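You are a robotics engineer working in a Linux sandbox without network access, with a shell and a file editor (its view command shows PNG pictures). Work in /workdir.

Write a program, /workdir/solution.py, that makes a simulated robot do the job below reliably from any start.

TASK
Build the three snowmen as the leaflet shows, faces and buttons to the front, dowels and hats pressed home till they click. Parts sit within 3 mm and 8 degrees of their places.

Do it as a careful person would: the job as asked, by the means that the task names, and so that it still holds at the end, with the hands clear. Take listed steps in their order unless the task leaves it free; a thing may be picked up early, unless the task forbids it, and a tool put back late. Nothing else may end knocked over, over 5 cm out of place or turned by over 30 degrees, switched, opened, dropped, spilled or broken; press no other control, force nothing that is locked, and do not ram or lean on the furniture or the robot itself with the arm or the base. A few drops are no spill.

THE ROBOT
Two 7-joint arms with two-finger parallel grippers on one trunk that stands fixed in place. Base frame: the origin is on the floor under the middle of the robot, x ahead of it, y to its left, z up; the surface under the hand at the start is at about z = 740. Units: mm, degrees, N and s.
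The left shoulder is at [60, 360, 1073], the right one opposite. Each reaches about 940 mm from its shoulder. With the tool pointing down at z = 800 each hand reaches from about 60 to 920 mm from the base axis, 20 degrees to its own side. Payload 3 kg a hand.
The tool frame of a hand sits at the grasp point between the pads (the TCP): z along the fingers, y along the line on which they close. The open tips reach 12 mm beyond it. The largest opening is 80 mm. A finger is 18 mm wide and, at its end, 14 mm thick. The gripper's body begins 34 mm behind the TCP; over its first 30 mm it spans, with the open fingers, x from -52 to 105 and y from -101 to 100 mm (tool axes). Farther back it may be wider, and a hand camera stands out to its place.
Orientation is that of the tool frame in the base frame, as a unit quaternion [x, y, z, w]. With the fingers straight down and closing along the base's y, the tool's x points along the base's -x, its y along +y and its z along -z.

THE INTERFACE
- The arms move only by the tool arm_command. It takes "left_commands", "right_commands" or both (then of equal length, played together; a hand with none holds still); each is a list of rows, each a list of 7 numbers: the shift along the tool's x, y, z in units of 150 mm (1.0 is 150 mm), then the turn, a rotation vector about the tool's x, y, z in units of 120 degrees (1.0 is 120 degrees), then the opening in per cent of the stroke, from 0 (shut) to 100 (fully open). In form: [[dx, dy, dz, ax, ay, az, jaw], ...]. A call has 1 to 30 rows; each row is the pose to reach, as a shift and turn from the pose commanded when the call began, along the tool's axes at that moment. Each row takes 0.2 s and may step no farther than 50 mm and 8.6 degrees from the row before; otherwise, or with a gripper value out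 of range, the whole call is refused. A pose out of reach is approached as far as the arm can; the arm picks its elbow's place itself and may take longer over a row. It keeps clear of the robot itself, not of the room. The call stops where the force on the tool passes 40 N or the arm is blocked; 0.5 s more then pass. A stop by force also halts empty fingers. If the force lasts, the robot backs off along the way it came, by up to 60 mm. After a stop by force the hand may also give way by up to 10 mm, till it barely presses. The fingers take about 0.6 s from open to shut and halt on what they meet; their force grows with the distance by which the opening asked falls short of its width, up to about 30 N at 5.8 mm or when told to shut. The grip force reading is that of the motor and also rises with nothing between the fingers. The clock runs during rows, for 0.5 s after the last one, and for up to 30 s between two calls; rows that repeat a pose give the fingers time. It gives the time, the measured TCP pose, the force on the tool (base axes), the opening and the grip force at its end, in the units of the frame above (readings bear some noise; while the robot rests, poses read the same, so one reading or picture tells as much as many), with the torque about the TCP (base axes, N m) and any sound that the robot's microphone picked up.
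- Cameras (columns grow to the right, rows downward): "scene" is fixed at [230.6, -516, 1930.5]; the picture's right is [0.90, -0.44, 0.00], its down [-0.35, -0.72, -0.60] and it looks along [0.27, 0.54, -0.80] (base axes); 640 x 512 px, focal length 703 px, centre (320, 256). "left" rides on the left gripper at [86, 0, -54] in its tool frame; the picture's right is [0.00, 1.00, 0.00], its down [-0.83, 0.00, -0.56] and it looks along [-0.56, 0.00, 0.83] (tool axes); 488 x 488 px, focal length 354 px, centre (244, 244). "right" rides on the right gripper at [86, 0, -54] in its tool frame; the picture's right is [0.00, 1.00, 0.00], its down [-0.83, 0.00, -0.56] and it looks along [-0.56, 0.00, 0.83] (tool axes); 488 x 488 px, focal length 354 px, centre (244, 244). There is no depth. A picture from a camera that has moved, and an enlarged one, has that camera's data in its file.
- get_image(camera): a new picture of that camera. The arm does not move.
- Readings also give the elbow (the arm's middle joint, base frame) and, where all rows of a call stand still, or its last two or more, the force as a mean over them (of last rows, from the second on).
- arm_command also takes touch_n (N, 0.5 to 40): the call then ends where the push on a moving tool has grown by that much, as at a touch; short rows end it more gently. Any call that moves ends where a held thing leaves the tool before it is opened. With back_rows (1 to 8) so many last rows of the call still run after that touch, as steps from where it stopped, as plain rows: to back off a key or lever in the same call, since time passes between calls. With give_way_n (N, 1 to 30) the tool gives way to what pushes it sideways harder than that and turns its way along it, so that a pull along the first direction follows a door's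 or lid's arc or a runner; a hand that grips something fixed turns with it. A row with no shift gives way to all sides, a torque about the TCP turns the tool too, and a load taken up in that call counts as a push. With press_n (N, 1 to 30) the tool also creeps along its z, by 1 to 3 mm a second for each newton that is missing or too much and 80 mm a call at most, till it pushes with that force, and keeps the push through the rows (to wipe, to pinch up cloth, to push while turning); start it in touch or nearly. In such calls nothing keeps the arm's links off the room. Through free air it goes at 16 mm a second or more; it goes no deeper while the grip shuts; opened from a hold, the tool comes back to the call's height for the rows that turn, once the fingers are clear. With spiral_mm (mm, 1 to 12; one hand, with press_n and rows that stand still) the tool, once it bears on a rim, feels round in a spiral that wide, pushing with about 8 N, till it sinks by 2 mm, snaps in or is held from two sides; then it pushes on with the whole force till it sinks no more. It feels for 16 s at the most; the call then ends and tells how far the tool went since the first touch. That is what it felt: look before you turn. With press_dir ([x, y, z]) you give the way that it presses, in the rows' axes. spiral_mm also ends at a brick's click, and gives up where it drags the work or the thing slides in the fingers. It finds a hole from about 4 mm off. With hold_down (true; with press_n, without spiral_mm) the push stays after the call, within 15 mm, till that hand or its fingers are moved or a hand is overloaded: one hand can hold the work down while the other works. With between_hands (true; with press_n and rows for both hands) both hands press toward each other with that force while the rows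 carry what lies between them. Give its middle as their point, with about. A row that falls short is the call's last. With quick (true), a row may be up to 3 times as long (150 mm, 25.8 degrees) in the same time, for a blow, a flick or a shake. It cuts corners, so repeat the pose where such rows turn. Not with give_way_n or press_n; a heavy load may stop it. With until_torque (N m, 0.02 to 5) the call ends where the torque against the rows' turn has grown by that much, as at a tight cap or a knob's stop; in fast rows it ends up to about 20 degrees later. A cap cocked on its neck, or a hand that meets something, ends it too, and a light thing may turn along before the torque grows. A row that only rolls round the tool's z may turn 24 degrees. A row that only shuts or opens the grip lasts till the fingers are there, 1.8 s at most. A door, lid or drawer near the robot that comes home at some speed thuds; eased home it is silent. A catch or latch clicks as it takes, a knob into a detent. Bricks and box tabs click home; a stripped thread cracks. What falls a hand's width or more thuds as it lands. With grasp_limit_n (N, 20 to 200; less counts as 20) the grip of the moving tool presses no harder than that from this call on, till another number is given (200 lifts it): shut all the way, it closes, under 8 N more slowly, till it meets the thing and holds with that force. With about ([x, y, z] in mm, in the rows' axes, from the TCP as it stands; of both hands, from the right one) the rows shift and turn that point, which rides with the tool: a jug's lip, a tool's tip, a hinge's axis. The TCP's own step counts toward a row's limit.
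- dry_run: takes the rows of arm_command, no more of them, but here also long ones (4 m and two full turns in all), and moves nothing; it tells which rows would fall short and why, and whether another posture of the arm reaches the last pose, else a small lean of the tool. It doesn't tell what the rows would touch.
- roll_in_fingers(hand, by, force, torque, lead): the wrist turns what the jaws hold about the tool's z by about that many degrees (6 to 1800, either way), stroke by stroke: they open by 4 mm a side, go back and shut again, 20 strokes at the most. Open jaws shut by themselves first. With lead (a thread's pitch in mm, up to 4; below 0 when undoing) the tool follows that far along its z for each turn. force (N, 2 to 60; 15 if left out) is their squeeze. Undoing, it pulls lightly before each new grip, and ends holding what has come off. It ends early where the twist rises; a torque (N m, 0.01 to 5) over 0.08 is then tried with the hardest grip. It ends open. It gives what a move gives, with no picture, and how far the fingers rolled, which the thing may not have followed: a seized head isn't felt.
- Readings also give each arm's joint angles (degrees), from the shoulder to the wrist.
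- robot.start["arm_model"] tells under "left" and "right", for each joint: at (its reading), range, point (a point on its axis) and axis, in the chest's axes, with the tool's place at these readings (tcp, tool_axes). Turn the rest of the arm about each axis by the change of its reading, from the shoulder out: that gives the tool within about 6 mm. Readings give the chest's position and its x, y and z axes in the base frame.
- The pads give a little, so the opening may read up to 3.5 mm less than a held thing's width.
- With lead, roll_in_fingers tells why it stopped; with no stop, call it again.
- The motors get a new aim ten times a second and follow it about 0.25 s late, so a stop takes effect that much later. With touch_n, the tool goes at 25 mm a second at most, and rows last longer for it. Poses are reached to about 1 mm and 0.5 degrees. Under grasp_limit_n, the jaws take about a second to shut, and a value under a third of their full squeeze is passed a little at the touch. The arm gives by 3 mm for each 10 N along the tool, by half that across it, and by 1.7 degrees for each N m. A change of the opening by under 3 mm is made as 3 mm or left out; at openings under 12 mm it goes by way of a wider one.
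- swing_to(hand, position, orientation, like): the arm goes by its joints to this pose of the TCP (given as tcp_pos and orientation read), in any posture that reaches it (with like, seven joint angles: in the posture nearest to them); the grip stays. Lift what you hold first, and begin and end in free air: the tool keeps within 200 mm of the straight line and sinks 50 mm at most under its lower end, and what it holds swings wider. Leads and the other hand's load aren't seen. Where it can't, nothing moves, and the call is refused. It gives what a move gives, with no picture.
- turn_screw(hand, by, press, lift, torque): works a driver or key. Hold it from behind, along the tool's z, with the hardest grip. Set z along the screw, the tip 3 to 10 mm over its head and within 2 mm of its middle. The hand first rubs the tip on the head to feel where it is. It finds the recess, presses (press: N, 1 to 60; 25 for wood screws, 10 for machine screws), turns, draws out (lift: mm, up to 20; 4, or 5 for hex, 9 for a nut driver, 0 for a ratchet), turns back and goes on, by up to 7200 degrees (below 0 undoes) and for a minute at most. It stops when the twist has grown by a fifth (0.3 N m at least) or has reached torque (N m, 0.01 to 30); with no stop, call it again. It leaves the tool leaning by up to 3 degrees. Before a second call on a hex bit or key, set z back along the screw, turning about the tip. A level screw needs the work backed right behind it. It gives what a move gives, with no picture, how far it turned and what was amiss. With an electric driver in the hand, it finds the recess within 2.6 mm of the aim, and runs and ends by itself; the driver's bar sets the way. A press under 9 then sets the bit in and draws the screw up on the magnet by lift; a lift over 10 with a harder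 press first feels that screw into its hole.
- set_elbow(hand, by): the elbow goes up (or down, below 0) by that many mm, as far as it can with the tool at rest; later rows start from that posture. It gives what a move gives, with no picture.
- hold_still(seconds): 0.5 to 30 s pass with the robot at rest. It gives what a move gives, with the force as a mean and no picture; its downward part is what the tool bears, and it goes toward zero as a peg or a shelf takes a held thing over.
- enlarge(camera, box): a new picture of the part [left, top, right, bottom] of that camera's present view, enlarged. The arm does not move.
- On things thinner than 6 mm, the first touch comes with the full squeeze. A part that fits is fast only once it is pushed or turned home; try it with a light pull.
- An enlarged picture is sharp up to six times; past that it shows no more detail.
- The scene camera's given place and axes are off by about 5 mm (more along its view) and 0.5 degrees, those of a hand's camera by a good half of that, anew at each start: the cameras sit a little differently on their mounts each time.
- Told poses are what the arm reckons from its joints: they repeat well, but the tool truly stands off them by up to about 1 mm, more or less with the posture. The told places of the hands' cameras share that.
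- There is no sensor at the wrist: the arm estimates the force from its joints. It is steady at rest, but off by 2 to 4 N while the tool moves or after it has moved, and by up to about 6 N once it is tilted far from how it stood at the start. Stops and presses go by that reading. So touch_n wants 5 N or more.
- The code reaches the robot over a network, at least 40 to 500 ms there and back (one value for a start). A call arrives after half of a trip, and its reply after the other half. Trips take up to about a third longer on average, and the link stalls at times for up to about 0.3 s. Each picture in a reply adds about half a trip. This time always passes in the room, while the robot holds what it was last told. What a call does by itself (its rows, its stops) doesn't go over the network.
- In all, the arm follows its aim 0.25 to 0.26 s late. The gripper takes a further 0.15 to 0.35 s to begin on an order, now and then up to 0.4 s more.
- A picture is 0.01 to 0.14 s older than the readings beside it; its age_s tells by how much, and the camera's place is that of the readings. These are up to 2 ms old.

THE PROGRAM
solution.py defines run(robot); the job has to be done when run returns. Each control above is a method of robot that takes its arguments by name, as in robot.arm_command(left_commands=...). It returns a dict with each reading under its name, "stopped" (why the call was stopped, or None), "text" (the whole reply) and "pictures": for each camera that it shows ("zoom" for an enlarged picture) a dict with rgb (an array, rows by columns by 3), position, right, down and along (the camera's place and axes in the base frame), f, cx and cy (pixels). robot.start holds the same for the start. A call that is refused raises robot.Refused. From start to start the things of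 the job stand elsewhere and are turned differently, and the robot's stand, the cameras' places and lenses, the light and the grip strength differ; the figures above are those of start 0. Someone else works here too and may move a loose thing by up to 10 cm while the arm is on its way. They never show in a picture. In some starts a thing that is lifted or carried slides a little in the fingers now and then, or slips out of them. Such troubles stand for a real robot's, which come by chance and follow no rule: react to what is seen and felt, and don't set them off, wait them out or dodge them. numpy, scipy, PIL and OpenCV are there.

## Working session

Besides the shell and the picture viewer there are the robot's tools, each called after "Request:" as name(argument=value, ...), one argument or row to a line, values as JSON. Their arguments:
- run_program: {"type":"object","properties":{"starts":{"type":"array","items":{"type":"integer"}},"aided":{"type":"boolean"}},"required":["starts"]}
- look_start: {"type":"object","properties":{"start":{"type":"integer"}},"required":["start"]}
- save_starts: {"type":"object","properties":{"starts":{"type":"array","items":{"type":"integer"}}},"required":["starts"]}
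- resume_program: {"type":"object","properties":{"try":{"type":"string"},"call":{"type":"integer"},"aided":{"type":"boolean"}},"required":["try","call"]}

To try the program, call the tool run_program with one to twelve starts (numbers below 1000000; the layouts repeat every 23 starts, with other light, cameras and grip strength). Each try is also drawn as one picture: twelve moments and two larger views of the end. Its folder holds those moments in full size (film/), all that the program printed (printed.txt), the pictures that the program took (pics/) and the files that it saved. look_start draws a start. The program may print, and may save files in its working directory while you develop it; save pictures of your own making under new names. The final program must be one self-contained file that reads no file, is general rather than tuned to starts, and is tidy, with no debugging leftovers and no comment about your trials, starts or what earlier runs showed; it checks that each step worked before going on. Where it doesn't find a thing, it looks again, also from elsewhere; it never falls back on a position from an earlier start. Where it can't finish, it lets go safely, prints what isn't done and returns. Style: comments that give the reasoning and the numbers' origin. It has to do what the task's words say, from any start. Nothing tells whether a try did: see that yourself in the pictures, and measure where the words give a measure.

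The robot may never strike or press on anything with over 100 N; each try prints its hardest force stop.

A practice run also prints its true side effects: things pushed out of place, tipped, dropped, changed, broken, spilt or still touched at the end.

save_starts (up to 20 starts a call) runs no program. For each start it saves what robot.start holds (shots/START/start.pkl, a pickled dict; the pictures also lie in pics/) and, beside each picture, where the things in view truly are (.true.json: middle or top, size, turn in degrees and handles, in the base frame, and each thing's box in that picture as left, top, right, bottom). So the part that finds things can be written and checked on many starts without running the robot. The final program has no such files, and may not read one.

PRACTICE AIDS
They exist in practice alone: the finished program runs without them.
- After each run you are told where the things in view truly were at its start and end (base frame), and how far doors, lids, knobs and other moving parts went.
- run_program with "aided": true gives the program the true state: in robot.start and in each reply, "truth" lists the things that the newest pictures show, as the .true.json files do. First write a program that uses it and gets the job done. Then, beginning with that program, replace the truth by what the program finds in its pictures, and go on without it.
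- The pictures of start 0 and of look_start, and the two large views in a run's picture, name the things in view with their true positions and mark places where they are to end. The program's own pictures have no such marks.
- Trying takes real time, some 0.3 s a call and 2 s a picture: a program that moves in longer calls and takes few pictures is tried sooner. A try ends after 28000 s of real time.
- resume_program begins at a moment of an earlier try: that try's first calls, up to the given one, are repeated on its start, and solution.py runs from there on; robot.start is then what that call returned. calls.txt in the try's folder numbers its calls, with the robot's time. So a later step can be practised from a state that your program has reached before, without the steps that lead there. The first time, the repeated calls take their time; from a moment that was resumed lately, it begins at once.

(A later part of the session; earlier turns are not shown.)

```bash
cd /workdir && cat src/h_job.py
```

```text
# ---------------------------------------------------------------- the job

# Places (from the base) over which pictures are taken: first the usual ones, then the rest of the table.
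SURVEY = {'left': [(-70, 330), (170, 340), (90, 60), (-170, 110)], 'right': [(70, -290)]}
SEARCH = [(-240, 380), (-240, 100), (-240, -170), (-200, -420), (0, 440), (290, 220), (40, -120), (230, -370)]
PARK = {'left': (400, 480, 1050), 'right': (480, -300, 1050)}     # before each shoulder, out of the other arm's way
ALL_ROUND = np.arange(0, 360, 15)


class Job:
    def __init__(self, robot):
        self.robot, self.bench = robot, Bench()
        self.arms = left, right = Arm(robot, 'left', self.bench), Arm(robot, 'right', self.bench)
        left.other, right.other = right, left
        self.focus = np.zeros(3)        # where the part in question was last known to be

    # ---- arms

    def park(self, arm):
        arm.hang_at(PARK[arm.side])

    def leave_door(self, arm):
        """A hand that starts behind the open door comes round its edge; one just before it steps straight away."""
        apart = (self.bench.local(arm.p) - DOOR.middle)[1]
        if apart < 0:
            for aside in -90, 40:
                arm.hang_at(self.bench.point(DOOR.middle[0] - DOOR.half[0] - 150, DOOR.middle[1] + aside, 1150))
        elif apart < 220:
            arm.line(arm.p + (60, 100, 0))

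    def arms_for(self, point):
        """The arms, the better one for that place first. Both reach the base and what lies just right of it."""
        return self.arms if self.bench.local(point)[1] > -140 else self.arms[::-1]

    def face(self, point, azimuths, elevations, distances, arms=None, size=10.0, skip=(), toll=None):
        """Brings a camera to look at the point from one of these sides, with a free view of `size` mm round it."""
        bench = self.bench
        for arm in arms or self.arms_for(point):
            self.park(arm.other)
            p, R = arm.camera_poses(point, *grid(azimuths, elevations, distances))
            sight = p + R @ CAMERA_PLACE - point
            runs = np.arange(size + 8, 150, 12)
            cone = np.concatenate([point + unit(sight)[:, None] * runs[:, None],
                                   np.broadcast_to(size * (1 - runs / 220)[:, None], (len(p), len(runs), 1))], axis=2)
            hidden = -np.minimum(bench.room(cone, OBSTACLES), between(cone, bench.balls(skip)))
            cost = np.maximum(hidden, 0) / 2 + (toll(unit(sight)) if toll else 0)
            cost[~arm.reaches(p, R) | (bench.hand_room(p, R, WIDEST) < 14)] = np.inf
            best = np.argsort(cost)[:min(100, np.isfinite(cost).sum())]
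            q, seconds = arm.postures(p[best], R[best])
            if np.isfinite(seconds).any():
                arm.swing(q[(cost[best] + seconds).argmin()])
                return arm
        raise Trouble('no place for the camera')

    # ---- getting to know the bench

    def locate_base(self):
        """The rings in a start picture. Where they don't show, the hands step to the right, but not as far as the door."""
        pictures = self.robot.start['pictures']
        for _ in range(3):
            for view in [arm.seen(pictures[arm.side]) for arm in self.arms] + [View(pictures['scene'])]:
                found = find_base(view)
                if found:
                    self.bench.origin, self.bench.axes = found
                    return
            for arm in self.arms[::-1]:
                if arm.p[1] > -270:
                    arm.line(arm.p - 130 * Y)
            pictures = {name: self.robot.get_image(camera=name)['pictures'][name] for name in pictures}
        raise Trouble('the base is not to be seen')

    def calibrate(self, arm):
        """Pictures of the rings from above, from both sides and from near by show how the camera is mounted."""
        views, spread = [], np.array([-20, 0, 20])
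        for azimuth, elevation, distance in (0, 82, 380), (90, 60, 270), (0, 56, 200), (-90, 60, 270), (0, 40, 300), (0, 75, 230):
            middle = self.bench.point(0, 0, BASE_TOP)
            try:
                self.face(middle, azimuth + spread, elevation + spread / 4, [distance], [arm],
                          toll=lambda sight: angle(-sight, direction(azimuth, -elevation)) / 8)
            except Trouble:
                continue
            views.append(arm.view(middle, 115 if views else 170))
            if len(views) == 1:
                self.bench.origin, self.bench.axes = find_base(views[0]) or (self.bench.origin, self.bench.axes)
            result = len(views) >= 4 and calibrate(views, self.bench)
            if result:
                arm.mount, self.bench.origin, self.bench.axes = result
                arm.white = white_in(views, self.bench)
                return
        raise Trouble(f'the {arm.side} camera does not see the rings well enough')

    def survey(self, spot, distance=370):
        point = self.bench.point(*spot, TABLE_TOP + 10)
        arm = self.face(point, ALL_ROUND[::2], (66, 76, 86), [distance], toll=lambda sight: 12 * (1 - sight[:, 2]))
        view = arm.view()
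        observe(self.bench, view)
        return view

    # ---- finding a part

    def candidates(self, shape, tolerance):
        """The part itself, or else the unnamed ones of its sort and about its size, the likeliest first."""
        if self.bench.known(shape):
            return [self.bench.known(shape)]
        alike = [other for other in SHAPES.values() if other.kind == shape.kind]
        if shape.is_bead:
            alike = [other for other in BEAD_SHAPES if abs(other.radius - shape.radius) <= tolerance]
        things = [thing for thing in self.bench.things if not thing.named and thing.shape in alike]
        return sorted(things, key=lambda thing: (thing.examined, thing.moves + thing.hemmed_in,
                                                 abs(thing.shape.radius - shape.radius)))

    def find(self, shape):
        """The part, seen from near by; or a bead that may be it, but has to be moved before it can be read."""
        bench, focus = self.bench, self.focus
        spots = [spot for side in SURVEY.values() for spot in side] + SEARCH
        spots = [bench.local(focus)[:2]] + sorted(spots, key=lambda spot: np.linalg.norm(bench.local(focus)[:2] - spot))
        strays, tried = [], np.zeros((0, 3))        # patches of its colour that no known part explains
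        for looks in range(45):
            things = self.candidates(shape, 2.1 if looks < 4 or spots else 20)
            if things and things[0].examined:
                self.focus = things[0].p
                return things[0]
            try:
                if things:
                    self.examine(things[0])
                elif strays:
                    place = strays.pop(0)
                    if np.count_nonzero(cdist([place], tried) < 25) < 2:
                        tried = np.vstack([tried, place])
                        self.examine_part(shape, place)
                elif spots:
                    view = self.survey(spots.pop(0), 320)
                    patches = [] if shape.is_bead else patches_of(view, shape, open_table(view, bench))
                    strays = sorted((view.at_height(uv, TABLE_TOP + 20) for uv in patches),
                                    key=lambda place: np.linalg.norm(place - focus))[:3]
                else:
                    break
            except Trouble as trouble:
                print(f'While looking for the {shape.name}: {trouble}')
        return None

    def examine(self, thing):
        bench, thing.examined, self.focus = self.bench, True, thing.p
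        if thing.shape.is_bead:
            self.examine_bead(thing)
        elif thing.named and bench.engaged(thing):
            self.inspect(thing, self.arms)
        elif not thing.is_standing_dowel():
            # It is looked for anew, as a far picture may have mistaken it.
            bench.things.remove(thing)
            seen = self.examine_part(thing.shape, thing.p)
            if seen:
                seen.moves, seen.hemmed_in = thing.moves, thing.hemmed_in
        elif thing.pixel > 0.7:
            observe(bench, self.face(thing.p, ALL_ROUND, (42, 52), (170, 210), skip=[thing]).view())

    def examine_part(self, shape, place):
        """Close pictures from two or three sides show a scarf, hat or dowel however it lies. Returns it, or None."""
        bench, views = self.bench, []
        shapes = [shape] + [other for other in SHAPES.values()
                            if other.kind == shape.kind == 'hat' and other is not shape and not bench.known(other)]
        # The hand has to keep off it though it isn't known yet.
        blank = Thing(SHAPES['ball', 'red'], place, np.eye(3))

        def toll(sight):
            return sum(np.maximum(0, 60 - angle(sight, view.eye - place)) / 3 for view in views) + 3 * sight[:, 2]

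        for _ in range(3):
            bench.things.append(blank)
            try:
                arm = self.face(place, ALL_ROUND, (42, 55, 68), (170, 210), size=20, skip=[blank], toll=toll)
            finally:
                bench.things.remove(blank)
            views.append(arm.view())
            thing = read_part(bench, views, shapes, place)
            if thing:
                thing.examined, thing.pixel = True, views[-1].pixel(thing.p)
                bench.things.append(thing)
                return thing
        return None

    def examine_bead(self, thing):
        """Walks the camera round a bead till its hole and its spots have shown what it is and how it lies."""
        bench, views = self.bench, []
        thing.oriented = False

        def toll(sight):
            """Toward the face if there is a hint of it, and away from the sides seen already."""
            novelty = np.min([85 + 0 * sight[:, 0]] + [angle(sight, view.eye - thing.p) for view in views], axis=0)
            if thing.hint is None:
                return -novelty / 5 + 4 * sight[:, 2]
            return -np.minimum(novelty, 25) / 2 + angle(sight, thing.hint + 0.5 * Z) / 5

        while len(views) < 5 and not thing.oriented:
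            arm = self.face(thing.p, ALL_ROUND, (30, 42, 60), (165, 220), size=thing.shape.radius, skip=[thing], toll=toll)
            views.append(arm.view(thing.p, thing.shape.radius + 18))
            views[-1].hide(bench.balls([thing]))
            thing.hint, thing.pixel = None, 0.4
            if read_bead(bench, views, thing, [shape for shape in BEAD_SHAPES if not bench.known(shape)]) < 0.4:
                bench.things.remove(thing)
                observe(bench, arm.view())
                return

    # ---- carrying a part

    def grasp(self, arm, thing, plan):
        bench, R, rise = self.bench, plan.pick.R, plan.pick.rise * Z
        arm.swing(plan.pick.posture)
        observe(bench, arm.view())
        if thing not in bench.things:
            raise Trouble('it is no longer where it was')
        p = thing.p - R @ plan.hold.p
        if bench.hand_room(p[None], R[None], plan.gap)[0] < -0.8:
            raise Trouble('something is in the way of the fingers')
        arm.line(p + rise, R, jaw=plan.gap)
        arm.feel(p, R, 8)
        landed = np.linalg.norm(arm.p - p) < 3
        if landed and thing.shape.is_soft:
            arm.pinch(plan.width)       # a scarf's 9.5 mm hole squashes with it, and has to take the dowel
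        elif landed:
            arm.grip(0)
        else:
            arm.shun(plan.pick.posture)
        # The pads give, so the opening reads up to 3.5 mm less than a hard part's width.
        if not (landed and arm.squeeze > 0.8 and -5.5 < arm.width - plan.width < 3):
            thing.examined, thing.pixel = False, np.inf
            arm.grip(plan.gap)
            arm.line(p + rise, R, jaw=WIDEST)
            raise Trouble('the fingers did not close on it' if landed else 'the hand met something')
        # The fingers have drawn it to their middle.
        offset = (thing.p - arm.p) @ arm.R
        offset[1] = plan.hold.p[1]
        arm.held, arm.hold = thing, (offset, arm.R.T @ thing.R if thing.shape.is_bead else plan.hold.R)
        thing.p, thing.R = arm.p + arm.R @ offset, arm.R @ arm.hold[1]
        arm.gripped, arm.pick, arm.meant = arm.width, plan.pick._replace(p=p), plan.hold

    def lift(self, arm, rise):
        """Guarded, since a part that sticks on its dowel would take the light base with it."""
        top = arm.aim[0] + rise * Z
        arm.feel(top, force=9) if rise > HOVER else arm.line(top)
        if arm.has_lost() or arm.p[2] < top[2] - 5:
            raise Trouble('it did not come up with the hand')

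    def approach(self, arm, destination, gap):
        """Carries the part to over its destination, by the hold it really has.

        A tight plan may fail on that by a hair; then the planned hold stands in for it, if the two are much alike.
        """
        (p, R), meant = arm.hold, arm.meant
        alike = np.linalg.norm(p - meant.p) < 2.5 and np.linalg.norm(turn_between(R, meant.R)) < 4
        station = destination(arm, arm.held, Holds(np.array([p, meant.p]), np.array([R, meant.R]), 0), gap)
        choice = station.best(np.array([0, 30 if alike else np.inf]))
        if np.isinf(choice.cost):
            raise Trouble('it cannot be put there as it is held')
        arm.swing(choice.posture)
        if arm.has_lost():
            raise Trouble('it has slipped out')
        return choice

    def gauge_hold(self, arm, view, play=0.9):
        """Measures how the part sits in the fingers. It may have slid down, and sideways by about `play` mm."""
        thing = arm.held
        shape = thing.shape
        view.hide(self.bench.balls([thing]))
        # A bead's outline doesn't tell its tilt. A dowel's shows only by its foot, and that only in an enlarged
        # picture (taken with no play) in which the tip doesn't hide it.
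        tilt_slack = 0.01 if shape.is_bead else 4
        if shape.kind == 'dowel' and (play or angle(view.eye - thing.p, thing.R[:, 2]) < 25):
            tilt_slack = max(play, 1)

        def fitted(slack, up=Z, drop=0, tilt=0):
            return fit(shape.pieces, thing.p - drop * up, turn(arm.R[:, 1], tilt) @ thing.R, [view],
                       4.0 if play else 7.0, slack, align(Z, up), tilt_slack)

        # One picture shows distance badly, so the hold is trusted unless a slid one fits clearly better.
        best = fitted([0.6 if play else 0.2] * 3)
        if play:
            up_at_pick = arm.R @ arm.pick.R[2]
            ups = [Z, up_at_pick] if angle(up_at_pick, Z) > 15 else [Z]
            may_be_tipped = shape.kind in ('scarf', 'hat') and best.support < 0.6
            starts = product(ups, (0, 6, -6), (-14, -7, 0, 7, 14) if may_be_tipped else [0])
            slid = max((fitted((play, play, 6), *start) for start in starts), key=lambda result: result.support)
            best = slid if slid.support > best.support + 0.1 else best
        if best.support < 0.3:
            return
< truncated lines 288-338 >
... = find_socket(view, colour, bench.socket(colour))
            # Where the fingers hide the ring, its place from the calibration has to do.
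            return ring.p if ring.support > 0.4 else bench.socket(colour), Z
        # The scarf has the tip's colour and lies behind it, so the two are measured as one.
        stack = bench.stack(colour)
        dowel, pieces = stack[0], stack[0].shape.pieces[1:]
        if thing.shape.kind == 'head':
            pieces = pieces + [piece.raised(stack[-1].p[2] - dowel.p[2]) for piece in stack[-1].shape.pieces]
        view.hide(bench.balls([dowel, stack[-1]] if thing.shape.kind == 'head' else [dowel]))
        result = fit(pieces, dowel.p, dowel.R, [view], 4.0, (0.4, 0.4, 0.5), tilt_slack=play, pivot=dowel.shape.low)
        if view.match(pieces, result.p, result.R)[1] < 0.5:
            raise Trouble('its dowel is not to be seen')
        dowel.p, dowel.R = result.p, result.R
        return dowel.p + dowel.shape.high * dowel.R[:, 2], dowel.R[:, 2]

    def enter(self, arm, gap):
        """Brings the held part onto its dowel, or the dowel into its socket."""
        thing = arm.held
        shape, (seat, front) = thing.shape, self.bench.seat(thing.shape)
        # Dowels and hats go in by 7 mm before they bind; the others go deeper than a misjudged hold could feign.
        depth = 6 if shape.clicks else 13
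        for play in 0.9, 2.0, 4.0:
            choice = self.approach(arm, on_its_seat, gap)
            mouth, axis = self.sight_guide(arm, play)
            R = align(Z, axis) @ (front if shape.is_bead else upright(thing.R))
            entry = mouth - shape.low * axis
            arm.line(*arm.holding(entry + max(thing.p[2] - entry[2], 5) * axis, R))
            arm.feel(*arm.holding(entry - depth * axis, R), pace=2)
            if arm.has_lost():
                raise Trouble('it has slipped out')
            if shape.is_soft:
                self.gauge_hold(arm, arm.view())        # it would slide in the light grip before a touch is felt
            # A scarf that has caught on the tip is never lifted off again, as it would pull the base up.
            if self.bench.engaged(thing, 3 if shape.is_soft else depth - 4):
                return
            # It stands on the rim: up again, and a new look.
            arm.line(*arm.holding(entry + (seat[2] + choice.rise - entry[2]) * Z, R))
        raise Trouble('it does not go in')

    def settle(self, arm, gap):
        """Takes an engaged part down to its seat and lets go.

        A dowel has 2 degrees of play in its socket and stays as it is pushed, so each part sets it upright anew.
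        """
        thing = arm.held
        shape, (seat, front) = thing.shape, self.bench.seat(thing.shape)
        R = front if shape.is_bead else upright(thing.R)

        def centre():
            arm.line(*arm.holding(np.append(seat[:2], thing.p[2]), R))

        if shape.clicks:
            centre()
            # The arm yields 0.6 mm for each newton, so a press has to aim well beyond the seat. The second
            # one goes so far that the palm takes over if a dowel slides in the fingers.
            for beyond, force in (20, 20), (45 if shape.kind == 'dowel' else 25, 30):
                if not thing.clicked and not arm.has_lost():
                    thing.clicked = 'snap' in arm.line(*arm.holding(seat - beyond * Z, R), pace=2, touch_n=force)['text']
            centre()
        else:
            arm.feel(*arm.holding(seat - 1.5 * Z, R), force=8, pace=5)
            if thing.p[2] > seat[2] + 3 and not shape.is_soft:
                arm.line(*arm.holding(seat - 6 * Z, R), pace=5, touch_n=16)
        self.release(arm, gap, rise_from(self.bench, shape, seat) + max(0, seat[2] - thing.p[2]))
        thing.p, thing.R, self.focus = seat, R, seat
        for dowel in self.bench.stack(shape.colour)[:1]:
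            dowel.p, dowel.R = self.bench.seat(dowel.shape)

    def inspect(self, thing, arms):
        """Looks whether a part is on its snowman, and how it sits. Returns what is amiss, if anything."""
        bench, shape = self.bench, thing.shape
        (seat, front), stack = bench.seat(shape), [thing] + bench.stack(shape.colour)
        # From some 35 degrees above its front, a part stands against the board and not against the white leaflet.
        arm = self.face(seat, (-20, 0, 20), (25, 35, 45), (170, 220, 280), arms, shape.radius, stack,
                        toll=lambda sight: angle(sight, front[:, 0] + 0.7 * Z) / 6)
        # A scarf may hang anywhere up to the dowel's tip, and askew.
        heights = range(0, 50 if shape.is_soft else 15, 7)
        view = arm.view(seat + heights[-1] / 2 * Z, shape.radius + 16 + heights[-1] / 2)
        view.hide(bench.balls(stack))
        fits = [fit(shape.pieces, seat + up * Z, upright(thing.R), [view], 4.0, (0.7, 0.7, 5), pivot=shape.low,
                    tilt_slack=0.01 if shape.is_bead else 3 + up / 4) for up in heights]
        alike = [view.match(shape.pieces, result.p, result.R)[1] for result in fits]
        best = int(np.argmax([result.support + share - up / 150 for result, share, up in zip(fits, alike, heights)]))
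        if alike[best] < 0.55 or fits[best].support < 0.25:
            bench.things.remove(thing)
            return 'it is not on its snowman'
        thing.p, thing.R = fits[best].p, fits[best].R
        thing.named = thing.oriented = thing.examined = True
        high, turned = thing.p[2] - seat[2], 0.0
        if shape.is_bead:
            # A head's cheeks merge with the scarf and the dowel's tip.
            materials = ('black', 'orange') if shape.kind == 'head' else (shape.colour,)
            score, _, thing.R = read_marks([centred(view, thing)], thing, [shape], Z, 1.0, materials)[0]
            thing.oriented = thing.examined = score > 0.3
            turned = np.linalg.norm(turn_between(thing.R, front)) if thing.oriented else 180
            # Beads slide freely, so one that seems a little high is only misjudged.
            if high < 5:
                thing.p, high = seat, 0.0
        # Well within what the task allows, to leave room for the error of this measure.
        if high > 2.2 or turned > 5:
            return f'it sits {high:.1f} mm high and {turned:.0f} degrees turned'
        return None

    def lean_of(self, hat, arms):
        """How far (mm) a hat is off its socket's axis; the parts below it are off by less.

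        Its brim is measured from above, from two sides so that the camera's errors cancel. Against the
        dark base it shows only by its tone, and a bead's outline may lie close beside it.
        """
        seat, stack = self.bench.seat(hat.shape)[0], [hat] + self.bench.stack(hat.shape.colour)
        brim, places, sides = [Piece('any', hat.shape.pieces[0].profile)], [], []

        def toll(sight):
            return 60 * (1 - sight[:, 2]) + sum(4 * unit(sight[:, :2]) @ side for side in sides)

        while len(places) < 2 and len(sides) < 4:
            arm = self.face(seat, ALL_ROUND, (70, 78, 86), (170, 220), arms, skip=stack, toll=toll)
            view = arm.view(seat, hat.shape.radius + 10)
            view.hide(self.bench.balls(stack))
            sides.append(unit(view.eye[:2] - seat[:2]))
            result = max((fit(brim, seat + shift, np.eye(3), [view], 4.0, (5, 5, 0.5), swell_slack=0.4)
                          for shift in circle(2.5, 3)), key=lambda result: result.support)
            if result.support > 0.75:
                places.append(result.p)
        if not places:
            self.bench.things.remove(hat)
            raise Trouble('it is not on its snowman')
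        hat.p = np.mean(places, axis=0)
        return np.linalg.norm((hat.p - seat)[:2])

    def fault(self, thing, arms):
        """What is amiss with a part on its snowman, if anything. A click tells better than a look that it is home."""
        amiss = None if thing.clicked else self.inspect(thing, arms)
        # Of the 3 mm allowed, 1.3 are left for the error of the measure; each try to right it leaves a little less.
        if not amiss and thing.shape.kind == 'hat' and self.lean_of(thing, arms) > 1.7 + 0.2 * thing.moves:
            amiss, thing.moves = 'the snowman leans', thing.moves + 1
        return amiss

    def plan(self, thing, to_seat=True):
        """The first arm that has a free grasp, and that grasp."""
        for arm in self.arms_for(thing.p):
            self.park(arm.other)
            plan = plan_move(arm, thing, to_seat)
            if plan:
                return arm, plan
        return None, None

    def make_room(self, thing):
        """Where loose parts hem one in, sets aside that which is most in the way of the hand."""
        bench, everything = self.bench, self.bench.things
        loose = [other for other in everything
                 if other is not thing and other.shape.kind != 'dowel' and not bench.engaged(other)]
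        bench.things = [other for other in everything if other not in loose]
        wish = plan_move(self.arms[0], thing) or plan_move(self.arms[1], thing)
        bench.things = everything

        def room(other):
            return bench.hand_room(wish.pick.p[None], wish.pick.R[None], wish.gap, set(everything) - {other})[0]

        for other in sorted(loose, key=room)[:3] if wish else []:
            if not other.examined and other.shape.is_bead:
                self.examine(other)
            arm, plan = self.plan(other, to_seat=False) if other in bench.things else (None, None)
            if plan:
                self.grasp(arm, other, plan)
                self.lift(arm, plan.pick.rise)
                return self.set_down(arm, plan.gap)

    def advance(self, thing):
        """One grasp: the part goes to its seat, or to the table to be taken better."""
        bench, shape = self.bench, thing.shape
        arm, plan = self.plan(thing)
        if not plan:
            if thing.hemmed_in:
                self.make_room(thing)
            thing.examined, thing.pixel, thing.hemmed_in = False, np.inf, True
            self.survey(bench.local(thing.p)[:2], 240)
            raise Trouble('no grasp is free')
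        # What is on its dowel already and only sits high or a little turned is put right where it is.
        seat, front = bench.seat(shape)
        turned = np.linalg.norm(turn_between(thing.R, front)) if shape.is_bead else 0
        in_place = bench.engaged(thing) and thing.oriented and turned < 40
        self.grasp(arm, thing, plan)
        if not in_place:
            self.lift(arm, plan.pick.rise)
            if plan.destination is on_the_table:
                return self.set_down(arm, plan.gap)
            self.enter(arm, plan.gap)
        elif shape.is_bead:
            # Raised a little, it doesn't turn the bead below it.
            arm.line(arm.aim[0] + 3 * Z)
            arm.line(*arm.holding(thing.p, front))
        self.settle(arm, plan.gap)
        amiss = self.fault(thing, [arm, arm.other])
        # What should click and hasn't gets a second press, even if it looks to be home.
        if amiss or shape.clicks and not thing.clicked and not in_place:
            raise Trouble(amiss or 'it has not clicked')
        thing.built = True

    def put_back(self, arm, gap):
        """Takes the part back the way it came."""
        arm.swing(arm.pick.posture)
        arm.feel(arm.pick.p, arm.pick.R)
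        self.release(arm, gap, arm.pick.rise)

    def empty_hand(self, arm):
        """After a trouble: notes it if the part has slipped out, and else sets it down."""
        thing, gap = arm.held, arm.gripped + 12
        for way_out in self.set_down, self.put_back, None:
            arm.read(self.robot.hold_still(seconds=1))
            thing.examined, thing.pixel, self.focus = False, np.inf, thing.p
            lost = arm.has_lost()
            if lost or self.bench.engaged(thing) or not way_out:
                if not lost:
                    arm.feel(arm.p - (thing.p[2] - self.bench.ground(thing.p) - thing.shape.stand(thing.R)) * Z)
                self.bench.things.remove(self.release(arm, gap, HOVER))
                return
            try:
                return way_out(arm, gap)
            except Trouble as trouble:
                print(f'While setting down the {thing.shape.name}: {trouble}')

    def build(self, shape):
        """Brings a part to its seat, or checks that it still sits right. Returns whether it does."""
        bench, troubled = self.bench, False
        for _ in range(12):
            try:
                thing = bench.known(shape)
                if thing and thing.built:
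                    amiss = self.fault(thing, self.arms)
                    thing.built = not amiss
                    if amiss:
                        raise Trouble(amiss)
                elif troubled and not thing:
                    # A part that has gone missing may have dropped onto its dowel.
                    thing = Thing(shape, *bench.seat(shape))
                    bench.things.append(thing)
                    thing.built = not self.inspect(thing, self.arms) and not shape.clicks
                thing, troubled = self.find(shape), False
                if not thing:
                    print(f'The {shape.name} is not to be found.')
                    return False
                if not thing.built:
                    self.advance(thing)
                if thing.built:
                    return True
            except Trouble as trouble:
                print(f'The {shape.name}: {trouble}')
                troubled = True
                for arm in self.arms:
                    if arm.held:
                        self.empty_hand(arm)
        return False

    def work(self):
        self.locate_base()
        self.leave_door(self.arms[1])
        for arm in self.arms:
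            self.calibrate(arm)
            for spot in SURVEY[arm.side]:
                with suppress(Trouble):
                    self.survey(spot)
        # A part that can't be had is tried once more when the others of its kind are out of the way.
        for kind, colour in product(STEPS, 2 * COLOURS):
            stack = self.bench.stack(colour)
            # A bead is looked at again before it is covered, since it can't be turned after that.
            if len(stack) == STEPS.index(kind) and all(self.build(top.shape) for top in stack[-1:] if top.shape.is_bead):
                self.build(SHAPES[kind, colour])
        for hat in [thing for thing in self.bench.things if thing.built and thing.shape.kind == 'hat']:
            self.build(hat.shape)
        for arm in self.arms:
            self.park(arm)


def run(robot):
    job = Job(robot)
    try:
        job.work()
    except Trouble as trouble:
        print(f'Stopped: {trouble}')
    built = [thing.shape for thing in job.bench.things if thing.built]
    missing = [shape.name for shape in SHAPES.values() if shape not in built]
    print('Not done: ' + ', '.join(missing) if missing else 'All three snowmen are built.')
```

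```bash
cd /workdir && cat src/g_plan.py
```

```text
# ---------------------------------------------------------------- choosing a grasp

# Where on the pads (tool x, y, z) a part may be held: their middle, or nearer the tips to keep those off the table.
PAD_SPOTS = np.array([(0, 0, 3), (0, 0, 6), (-3.5, 0, 6.5), (3.5, 0, 6.5), (0, 0, 8.5), (-5, 0, 9), (5, 0, 9),
                      (-6, 0, 9.8), (6, 0, 9.8)])
TALLEST_TIP = BASE_TOP - SOCKET_DEPTH + max(DOWEL_LENGTH.values())
HOVER = 55.0        # from this high over a part on the table the open fingers clear all beads


class Holds(namedtuple('Holds', 'p R toll')):
    """Poses of a part in the tool frame, and a toll for each. All tolls and costs are reckoned in seconds."""

    def take(self, rows):
        return Holds(self.p[rows], self.R[rows], self.toll[rows])


def holds_on(thing, level, height, width, cramped):
    """Ways to close the fingers on a part at that height; for a bead, those from above it in orientation `level`.

    In a cramped place it may also be taken with the very tips, and a bead with the hand leaning farther to its side.
    """
    shape = thing.shape
    if shape.is_bead:
        pitches, rolls, spots = (-36, -24, -12, 0, 12, 24, 33, 39, 45, 51, 57), (0, -9, 9), PAD_SPOTS[:4]
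        if cramped:
            pitches, rolls, spots = pitches + (-33, -30, -27, -18, 48, 54, 61), (0, -7, 7, -14, 14), PAD_SPOTS[1:]
        R = np.swapaxes(hand_axes(*grid(np.arange(5, 360, 10), pitches, rolls)), 1, 2) @ level
        R = R[np.abs(R[:, 1, 2]) < 0.72]           # not on the flat ends
    else:
        R, spots = turn(Y, np.arange(0, 360, 6)), PAD_SPOTS
        if cramped and shape.kind != 'dowel':
            spots = np.vstack([spots, [(x, 0, z) for x in (-6, -3, 0, 3, 6) for z in (12, 14.5)]])
    spot, i = grid(range(len(spots)), range(len(R)))
    p, R = spots[spot] - height * R[i, :, 2], R[i]
    toll = np.sum((spots[spot] - PAD_SPOTS[0]) ** 2, axis=1) / 12 + abs(height) / 10
    if shape.is_bead and thing.oriented:
        # A pad that closes on a button would push the bead askew. So would one that closes on an edge
        # between its twelve facets, which lie round its waist at 15, 45, ... degrees from the face.
        edgewise = np.abs(np.degrees(np.arctan2(R[:, 1, 1], R[:, 1, 0])) % 30 - 15)
        toll += 0.6 * edgewise + 15 * np.abs(R[:, 1, 2]).clip(0, 0.2)
        toll += 4 * (np.abs(R[:, 1] @ unit([place for _, place in shape.marks]).T).max(axis=1) > 0.92)
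    # What stands out beyond the pads, a nose or a brim, has to pass the fingers, and a dowel's end the palm.
    balls = carried(shape.balls if thing.oriented else shape.balls[:1], p, R)
    proud = np.abs(balls[..., 1]) + balls[..., 3] > width / 2 + 0.5
    room = np.min([box.distance(balls[..., :3]) for box in fingers(width)], axis=0) - balls[..., 3]
    palm = HAND[0].distance(balls[..., :3]) - balls[..., 3]
    return Holds(p, R, toll).take(~(proud & (room < 1.5) | (palm < 0.5)).any(axis=1))


def awkwardness(R):
    """A toll for the tool's lean; inf where the camera or the hand's side would be lower than the fingers."""
    up = R[..., 2, :]
    pitch, roll = np.degrees(np.arctan2(up[..., 0], -up[..., 2])), np.abs(90 - angle(up, Y))
    return np.where((pitch > -39) & (pitch < 67) & (roll < 22), ((pitch - 8) / 35) ** 2 + roll / 10, np.inf)


def tightness(room):
    """A toll for a clearance (mm): none from 6 mm on, and more than a second grasp costs where it is next to nothing."""
    return np.where(room > 0.2, 0.7 * np.maximum(0, 6 - room) ** 2, np.inf)


def rise_from(bench, shape, p):
    """How far a part at p has to rise to be free: on the base, till it is above all dowels."""
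    if shape.kind == 'dowel' or min(np.linalg.norm((p - bench.socket(colour))[:2]) for colour in COLOURS) > 8:
        return HOVER
    return max(HOVER, TALLEST_TIP + 14 - p[2] - shape.low)


Choice = namedtuple('Choice', 'cost row p R rise posture')


class Station:
    """Tool poses at one end of a carry: a row for each hold, a column for each pose (p, R) of the part there.

    The tool comes straight down by `rise`, after a level move of `aside` mm toward its camera's side.
    """

    def __init__(self, arm, holds, p, R, gap, rise=HOVER, aside=0.0, skip=(), toll=0.0):
        self.arm, self.gap, self.rise, self.aside, self.skip = arm, gap, rise, aside, skip
        self.R = R @ np.swapaxes(holds.R, 1, 2)[:, None]
        self.p = p - np.einsum('hvij,hj->hvi', self.R, holds.p)
        self.hope = toll + awkwardness(self.R)
        for height in 0, rise:
            likely = np.isfinite(self.hope)
            self.hope[likely] += np.where(arm.reaches(self.p[likely] + height * Z, self.R[likely]), 0, np.inf)
        likely = np.isfinite(self.hope)
        self.hope[likely] += tightness(arm.bench.hand_room(self.p[likely], self.R[likely], gap, skip))
        self.cost = np.full(self.hope.shape, np.inf)
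        self.postures = np.zeros(self.hope.shape + (7,))
        self.solved = np.zeros(self.hope.shape, bool)

    def solve(self, row_toll=0.0, count=120):
        """Works out the arm's postures and the whole way down for the most promising poses not yet solved."""
        rank = np.where(self.solved, np.inf, self.hope + np.reshape(row_toll, (-1, 1)))
        chosen = np.argsort(rank, axis=None)[:min(count, np.isfinite(rank).sum())]
        at = np.unravel_index(chosen, rank.shape)
        p, R, bench = self.p[at], self.R[at], self.arm.bench
        way = [height * Z for height in np.linspace(0, self.rise, 2 + int(self.rise / 60))[1:]]
        way.append(way[-1] - self.aside * unit(R[:, :, 0] * (1, 1, 0)))
        self.postures[at], seconds = self.arm.postures(p, R, way)
        sweep = [bench.hand_room(p + shift, R, self.gap, self.skip) for shift in [9 * Z, 19 * Z, 32 * Z] + way[:-2]]
        sweep += [bench.hand_room(p + shift, R, WIDEST, self.skip) for shift in way[-2:]]
        self.cost[at] = self.hope[at] + seconds + tightness(np.min(sweep, axis=0)) / 2
        self.solved[at] = True

    def choice(self, row):
        column = self.cost[row].argmin()
        return Choice(self.cost[row, column], row, self.p[row, column], self.R[row, column], self.rise,
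                      self.postures[row, column])

    def best(self, row_toll=0.0):
        """The cheapest pose that the arm can take; its cost, which includes the row's toll, is inf if there is none."""
        for _ in range(4):
            self.solve(row_toll)
            total = self.cost.min(axis=1) + row_toll
            if np.isfinite(total.min()):
                break
        return self.choice(total.argmin())._replace(cost=total.min())


def spins(shape):
    """The turns about its axis that leave a part the same."""
    return turn(Z, [0] if shape.is_bead else np.arange(0, 360, 15))


def where_it_lies(arm, thing, holds, gap):
    R = thing.R if thing.shape.is_bead else hand_level(thing.R[:, 2])
    return Station(arm, holds, thing.p, R @ spins(thing.shape), gap, rise_from(arm.bench, thing.shape, thing.p))


def hand_level(axis):
    """An orientation with that z and a level y, so that fingers along y close level."""
    return turn(Z, np.degrees(np.arctan2(axis[1], axis[0]))) @ turn(Y, angle(axis, Z))


def on_its_seat(arm, thing, holds, gap):
    """On the snowman. The hand first stands aside, so that its camera sees the dowel's tip past the part."""
    shape = thing.shape
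    p, R = arm.bench.seat(shape)
    aside = 0 if shape.kind == 'dowel' else shape.radius + 32
    toll = np.maximum(0, -holds.R[:, :1, 2]) * 10       # a low camera would judge distances badly
    if shape.kind == 'dowel':
        toll += 6 * (holds.R[:, :1, 2] > 0.68)          # and one that looks along a dowel has the fingers before the socket
    return Station(arm, holds, p, R @ spins(shape), gap, rise_from(arm.bench, shape, p), aside, [thing], toll)


def open_spots(arm, thing, count):
    """Places on the table with much room round them, near the base and the part; each with a toll."""
    bench = arm.bench
    x, y = grid(np.arange(-280, 100, 20), np.arange(-400, 440, 20))
    spots = bench.origin + np.column_stack([x, y, 0 * x]) @ bench.axes.T
    ground = bench.ground(spots[:, None] + circle(45, 8))
    spots[:, 2] = ground[:, 0]
    balls = np.column_stack([spots + 25 * Z, 0 * x])[:, None]
    room = np.min([cdist(balls[:, 0, :3], bench.balls([thing])[:, :3]).min(axis=1, initial=200)]
                  + [box.distance(bench.local(balls[:, 0, :3])) for box in OBSTACLES], axis=0)
    # Seen from above, the arm is handiest some 450 mm from its shoulder, and as far from the trunk at least.
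    handy = np.abs(np.linalg.norm((spots - arm.chain.points[1])[:, :2], axis=1) - 450)
    toll = (np.maximum(0, 130 - room) / 20) ** 2 + (handy / 100) ** 2 + np.linalg.norm(spots - thing.p, axis=1) / 300
    toll += (np.maximum(0, 480 - np.linalg.norm(spots[:, :2], axis=1)) / 30) ** 2
    toll[(np.ptp(ground, axis=1) > 0) | (room < 60)] = np.inf
    chosen, tolls = [], []
    for _ in range(count):
        chosen.append(spots[toll.argmin()])
        tolls.append(toll.min())
        toll[np.linalg.norm(spots - chosen[-1], axis=1) < 90] = np.inf
    return np.array(chosen), np.array(tolls)


def ways_to_lie(thing, holds, gap):
    """For each hold, the best way to lay the part down, a toll for what is then left to right, and the whole toll."""
    shape = thing.shape
    # A hat tips over only at some 55 degrees and a scarf at more, so let go at less they stand up again.
    rest, roll = grid(shape.rests + [14, 28, 42] * (shape.kind in ('hat', 'scarf')), (0, -20, 20, -40, 40))
    # Turned by `spin` about its axis, it leaves the hand nearest to upright.
    up = direction(0, -80) @ holds.R
    spin = 180 - np.degrees(np.arctan2(up[:, 1], up[:, 0]))
    lying = turn(Y, rest) @ turn(Z, (spin[:, None] + roll) * (rest > 0))
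    tool = lying @ np.swapaxes(holds.R, 1, 2)[:, None]
    corners = np.vstack([box.grid() for box in HAND + fingers(gap)])
    corners = corners[ConvexHull(corners).vertices] - holds.p[:, None]
    lowest = shape.stand(turn(Y, rest)) + (tool[..., 2, :] @ np.swapaxes(corners, 1, 2)).min(axis=2)
    # A further grasp takes some 30 s and rights a part by about 90 degrees.
    toll = 8 * (rest > 0) + rest / 3 + np.zeros_like(lowest)
    if shape.is_bead and thing.oriented:
        # Face down it would roll, and a nose to the side is where the next grasp needs a pad.
        _, sideways, up = np.moveaxis(lying[..., 0], -1, 0)
        toll += 25 * np.maximum(0, -up - 0.4)
        toll += (30 if shape.kind == 'head' else 5) * sideways ** 2 * np.sin(np.radians(rest))
    whole = toll + awkwardness(tool) + tightness(lowest)
    best = np.arange(len(toll)), whole.argmin(axis=1)
    return lying[best], toll[best], whole[best]


def on_the_table(arm, thing, holds, gap):
    """On an open spot, as upright as each hold allows, and turned so that the next grasp is an easy one."""
    shape, (lying, tilt_toll, _) = thing.shape, ways_to_lie(thing, holds, gap)
    spots, spot_tolls = open_spots(arm, thing, 3)
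    spot, yaw = grid(range(len(spots)), np.arange(0, 360, 15))
    # The next grasp comes aslant from the side of the face, or of the top if the part isn't upright yet.
    aslant = hand_axes(yaw + 180, 45)
    ahead = arm.postures(spots[spot] + 20 * Z, aslant, [HOVER * Z])[1]
    ahead = np.minimum(ahead - min(ahead.min(), 1e3), 25) / 2
    ahead += tightness(arm.bench.hand_room(spots[spot] + 25 * Z, aslant, WIDEST, [thing]) + 1).clip(0, 12)
    p = spots[spot] + shape.stand(lying)[:, None, None] * Z
    return Station(arm, holds, p, turn(Z, yaw) @ lying[:, None], gap, skip=[thing],
                   toll=tilt_toll[:, None] + spot_tolls[spot] - spot_tolls[0] + ahead)


Plan = namedtuple('Plan', 'cost pick hold width gap destination')


def plan_carry(arm, thing, destination, cramped):
    """The best grasp that is free both where the part lies and at the destination, or None."""
    plans = []
    level = arm.bench.seat(thing.shape)[1] if destination is on_its_seat else thing.R
    for height, width in thing.shape.grips:
        holds, gap = holds_on(thing, level, height, width, cramped), width + (6 if cramped else 12)
        if not len(holds.p):
            continue
        if destination is on_its_seat:
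            hope = on_its_seat(arm, thing, holds, gap).hope.min(axis=1)
        else:
            hope = ways_to_lie(thing, holds, gap)[2]
        holds, hope = holds.take(np.isfinite(hope)), hope[np.isfinite(hope)]
        pick = where_it_lies(arm, thing, holds, gap)
        for _ in range(5):
            pick.solve(holds.toll + hope)
            so_far = holds.toll + pick.cost.min(axis=1, initial=np.inf)
            rows = np.argsort(so_far + hope)[:min(10, np.isfinite(so_far + hope).sum())]
            if len(rows):
                place = destination(arm, thing, holds.take(rows), gap).best(so_far[rows])
                row, hope[rows] = rows[place.row], np.inf
                if np.isfinite(place.cost):
                    plans.append(Plan(place.cost, pick.choice(row), holds.take(row), width, gap, destination))
                    break
        if plans:
            break
    return plans[0] if plans else None


def plan_move(arm, thing, to_seat=True):
    """Straight to its seat if that is as good as by way of the table, which costs a second grasp; or None."""
    for cramped in False, True:
        direct = plan_carry(arm, thing, on_its_seat, cramped) if to_seat and thing.named and thing.oriented else None
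        detour = 18 + 15 * thing.moves
        if direct and direct.cost < detour + 8:
            return direct
        staged = plan_carry(arm, thing, on_the_table, cramped)
        if direct or staged:
            return direct if not staged or direct and direct.cost < staged.cost + detour else staged
    return None
```

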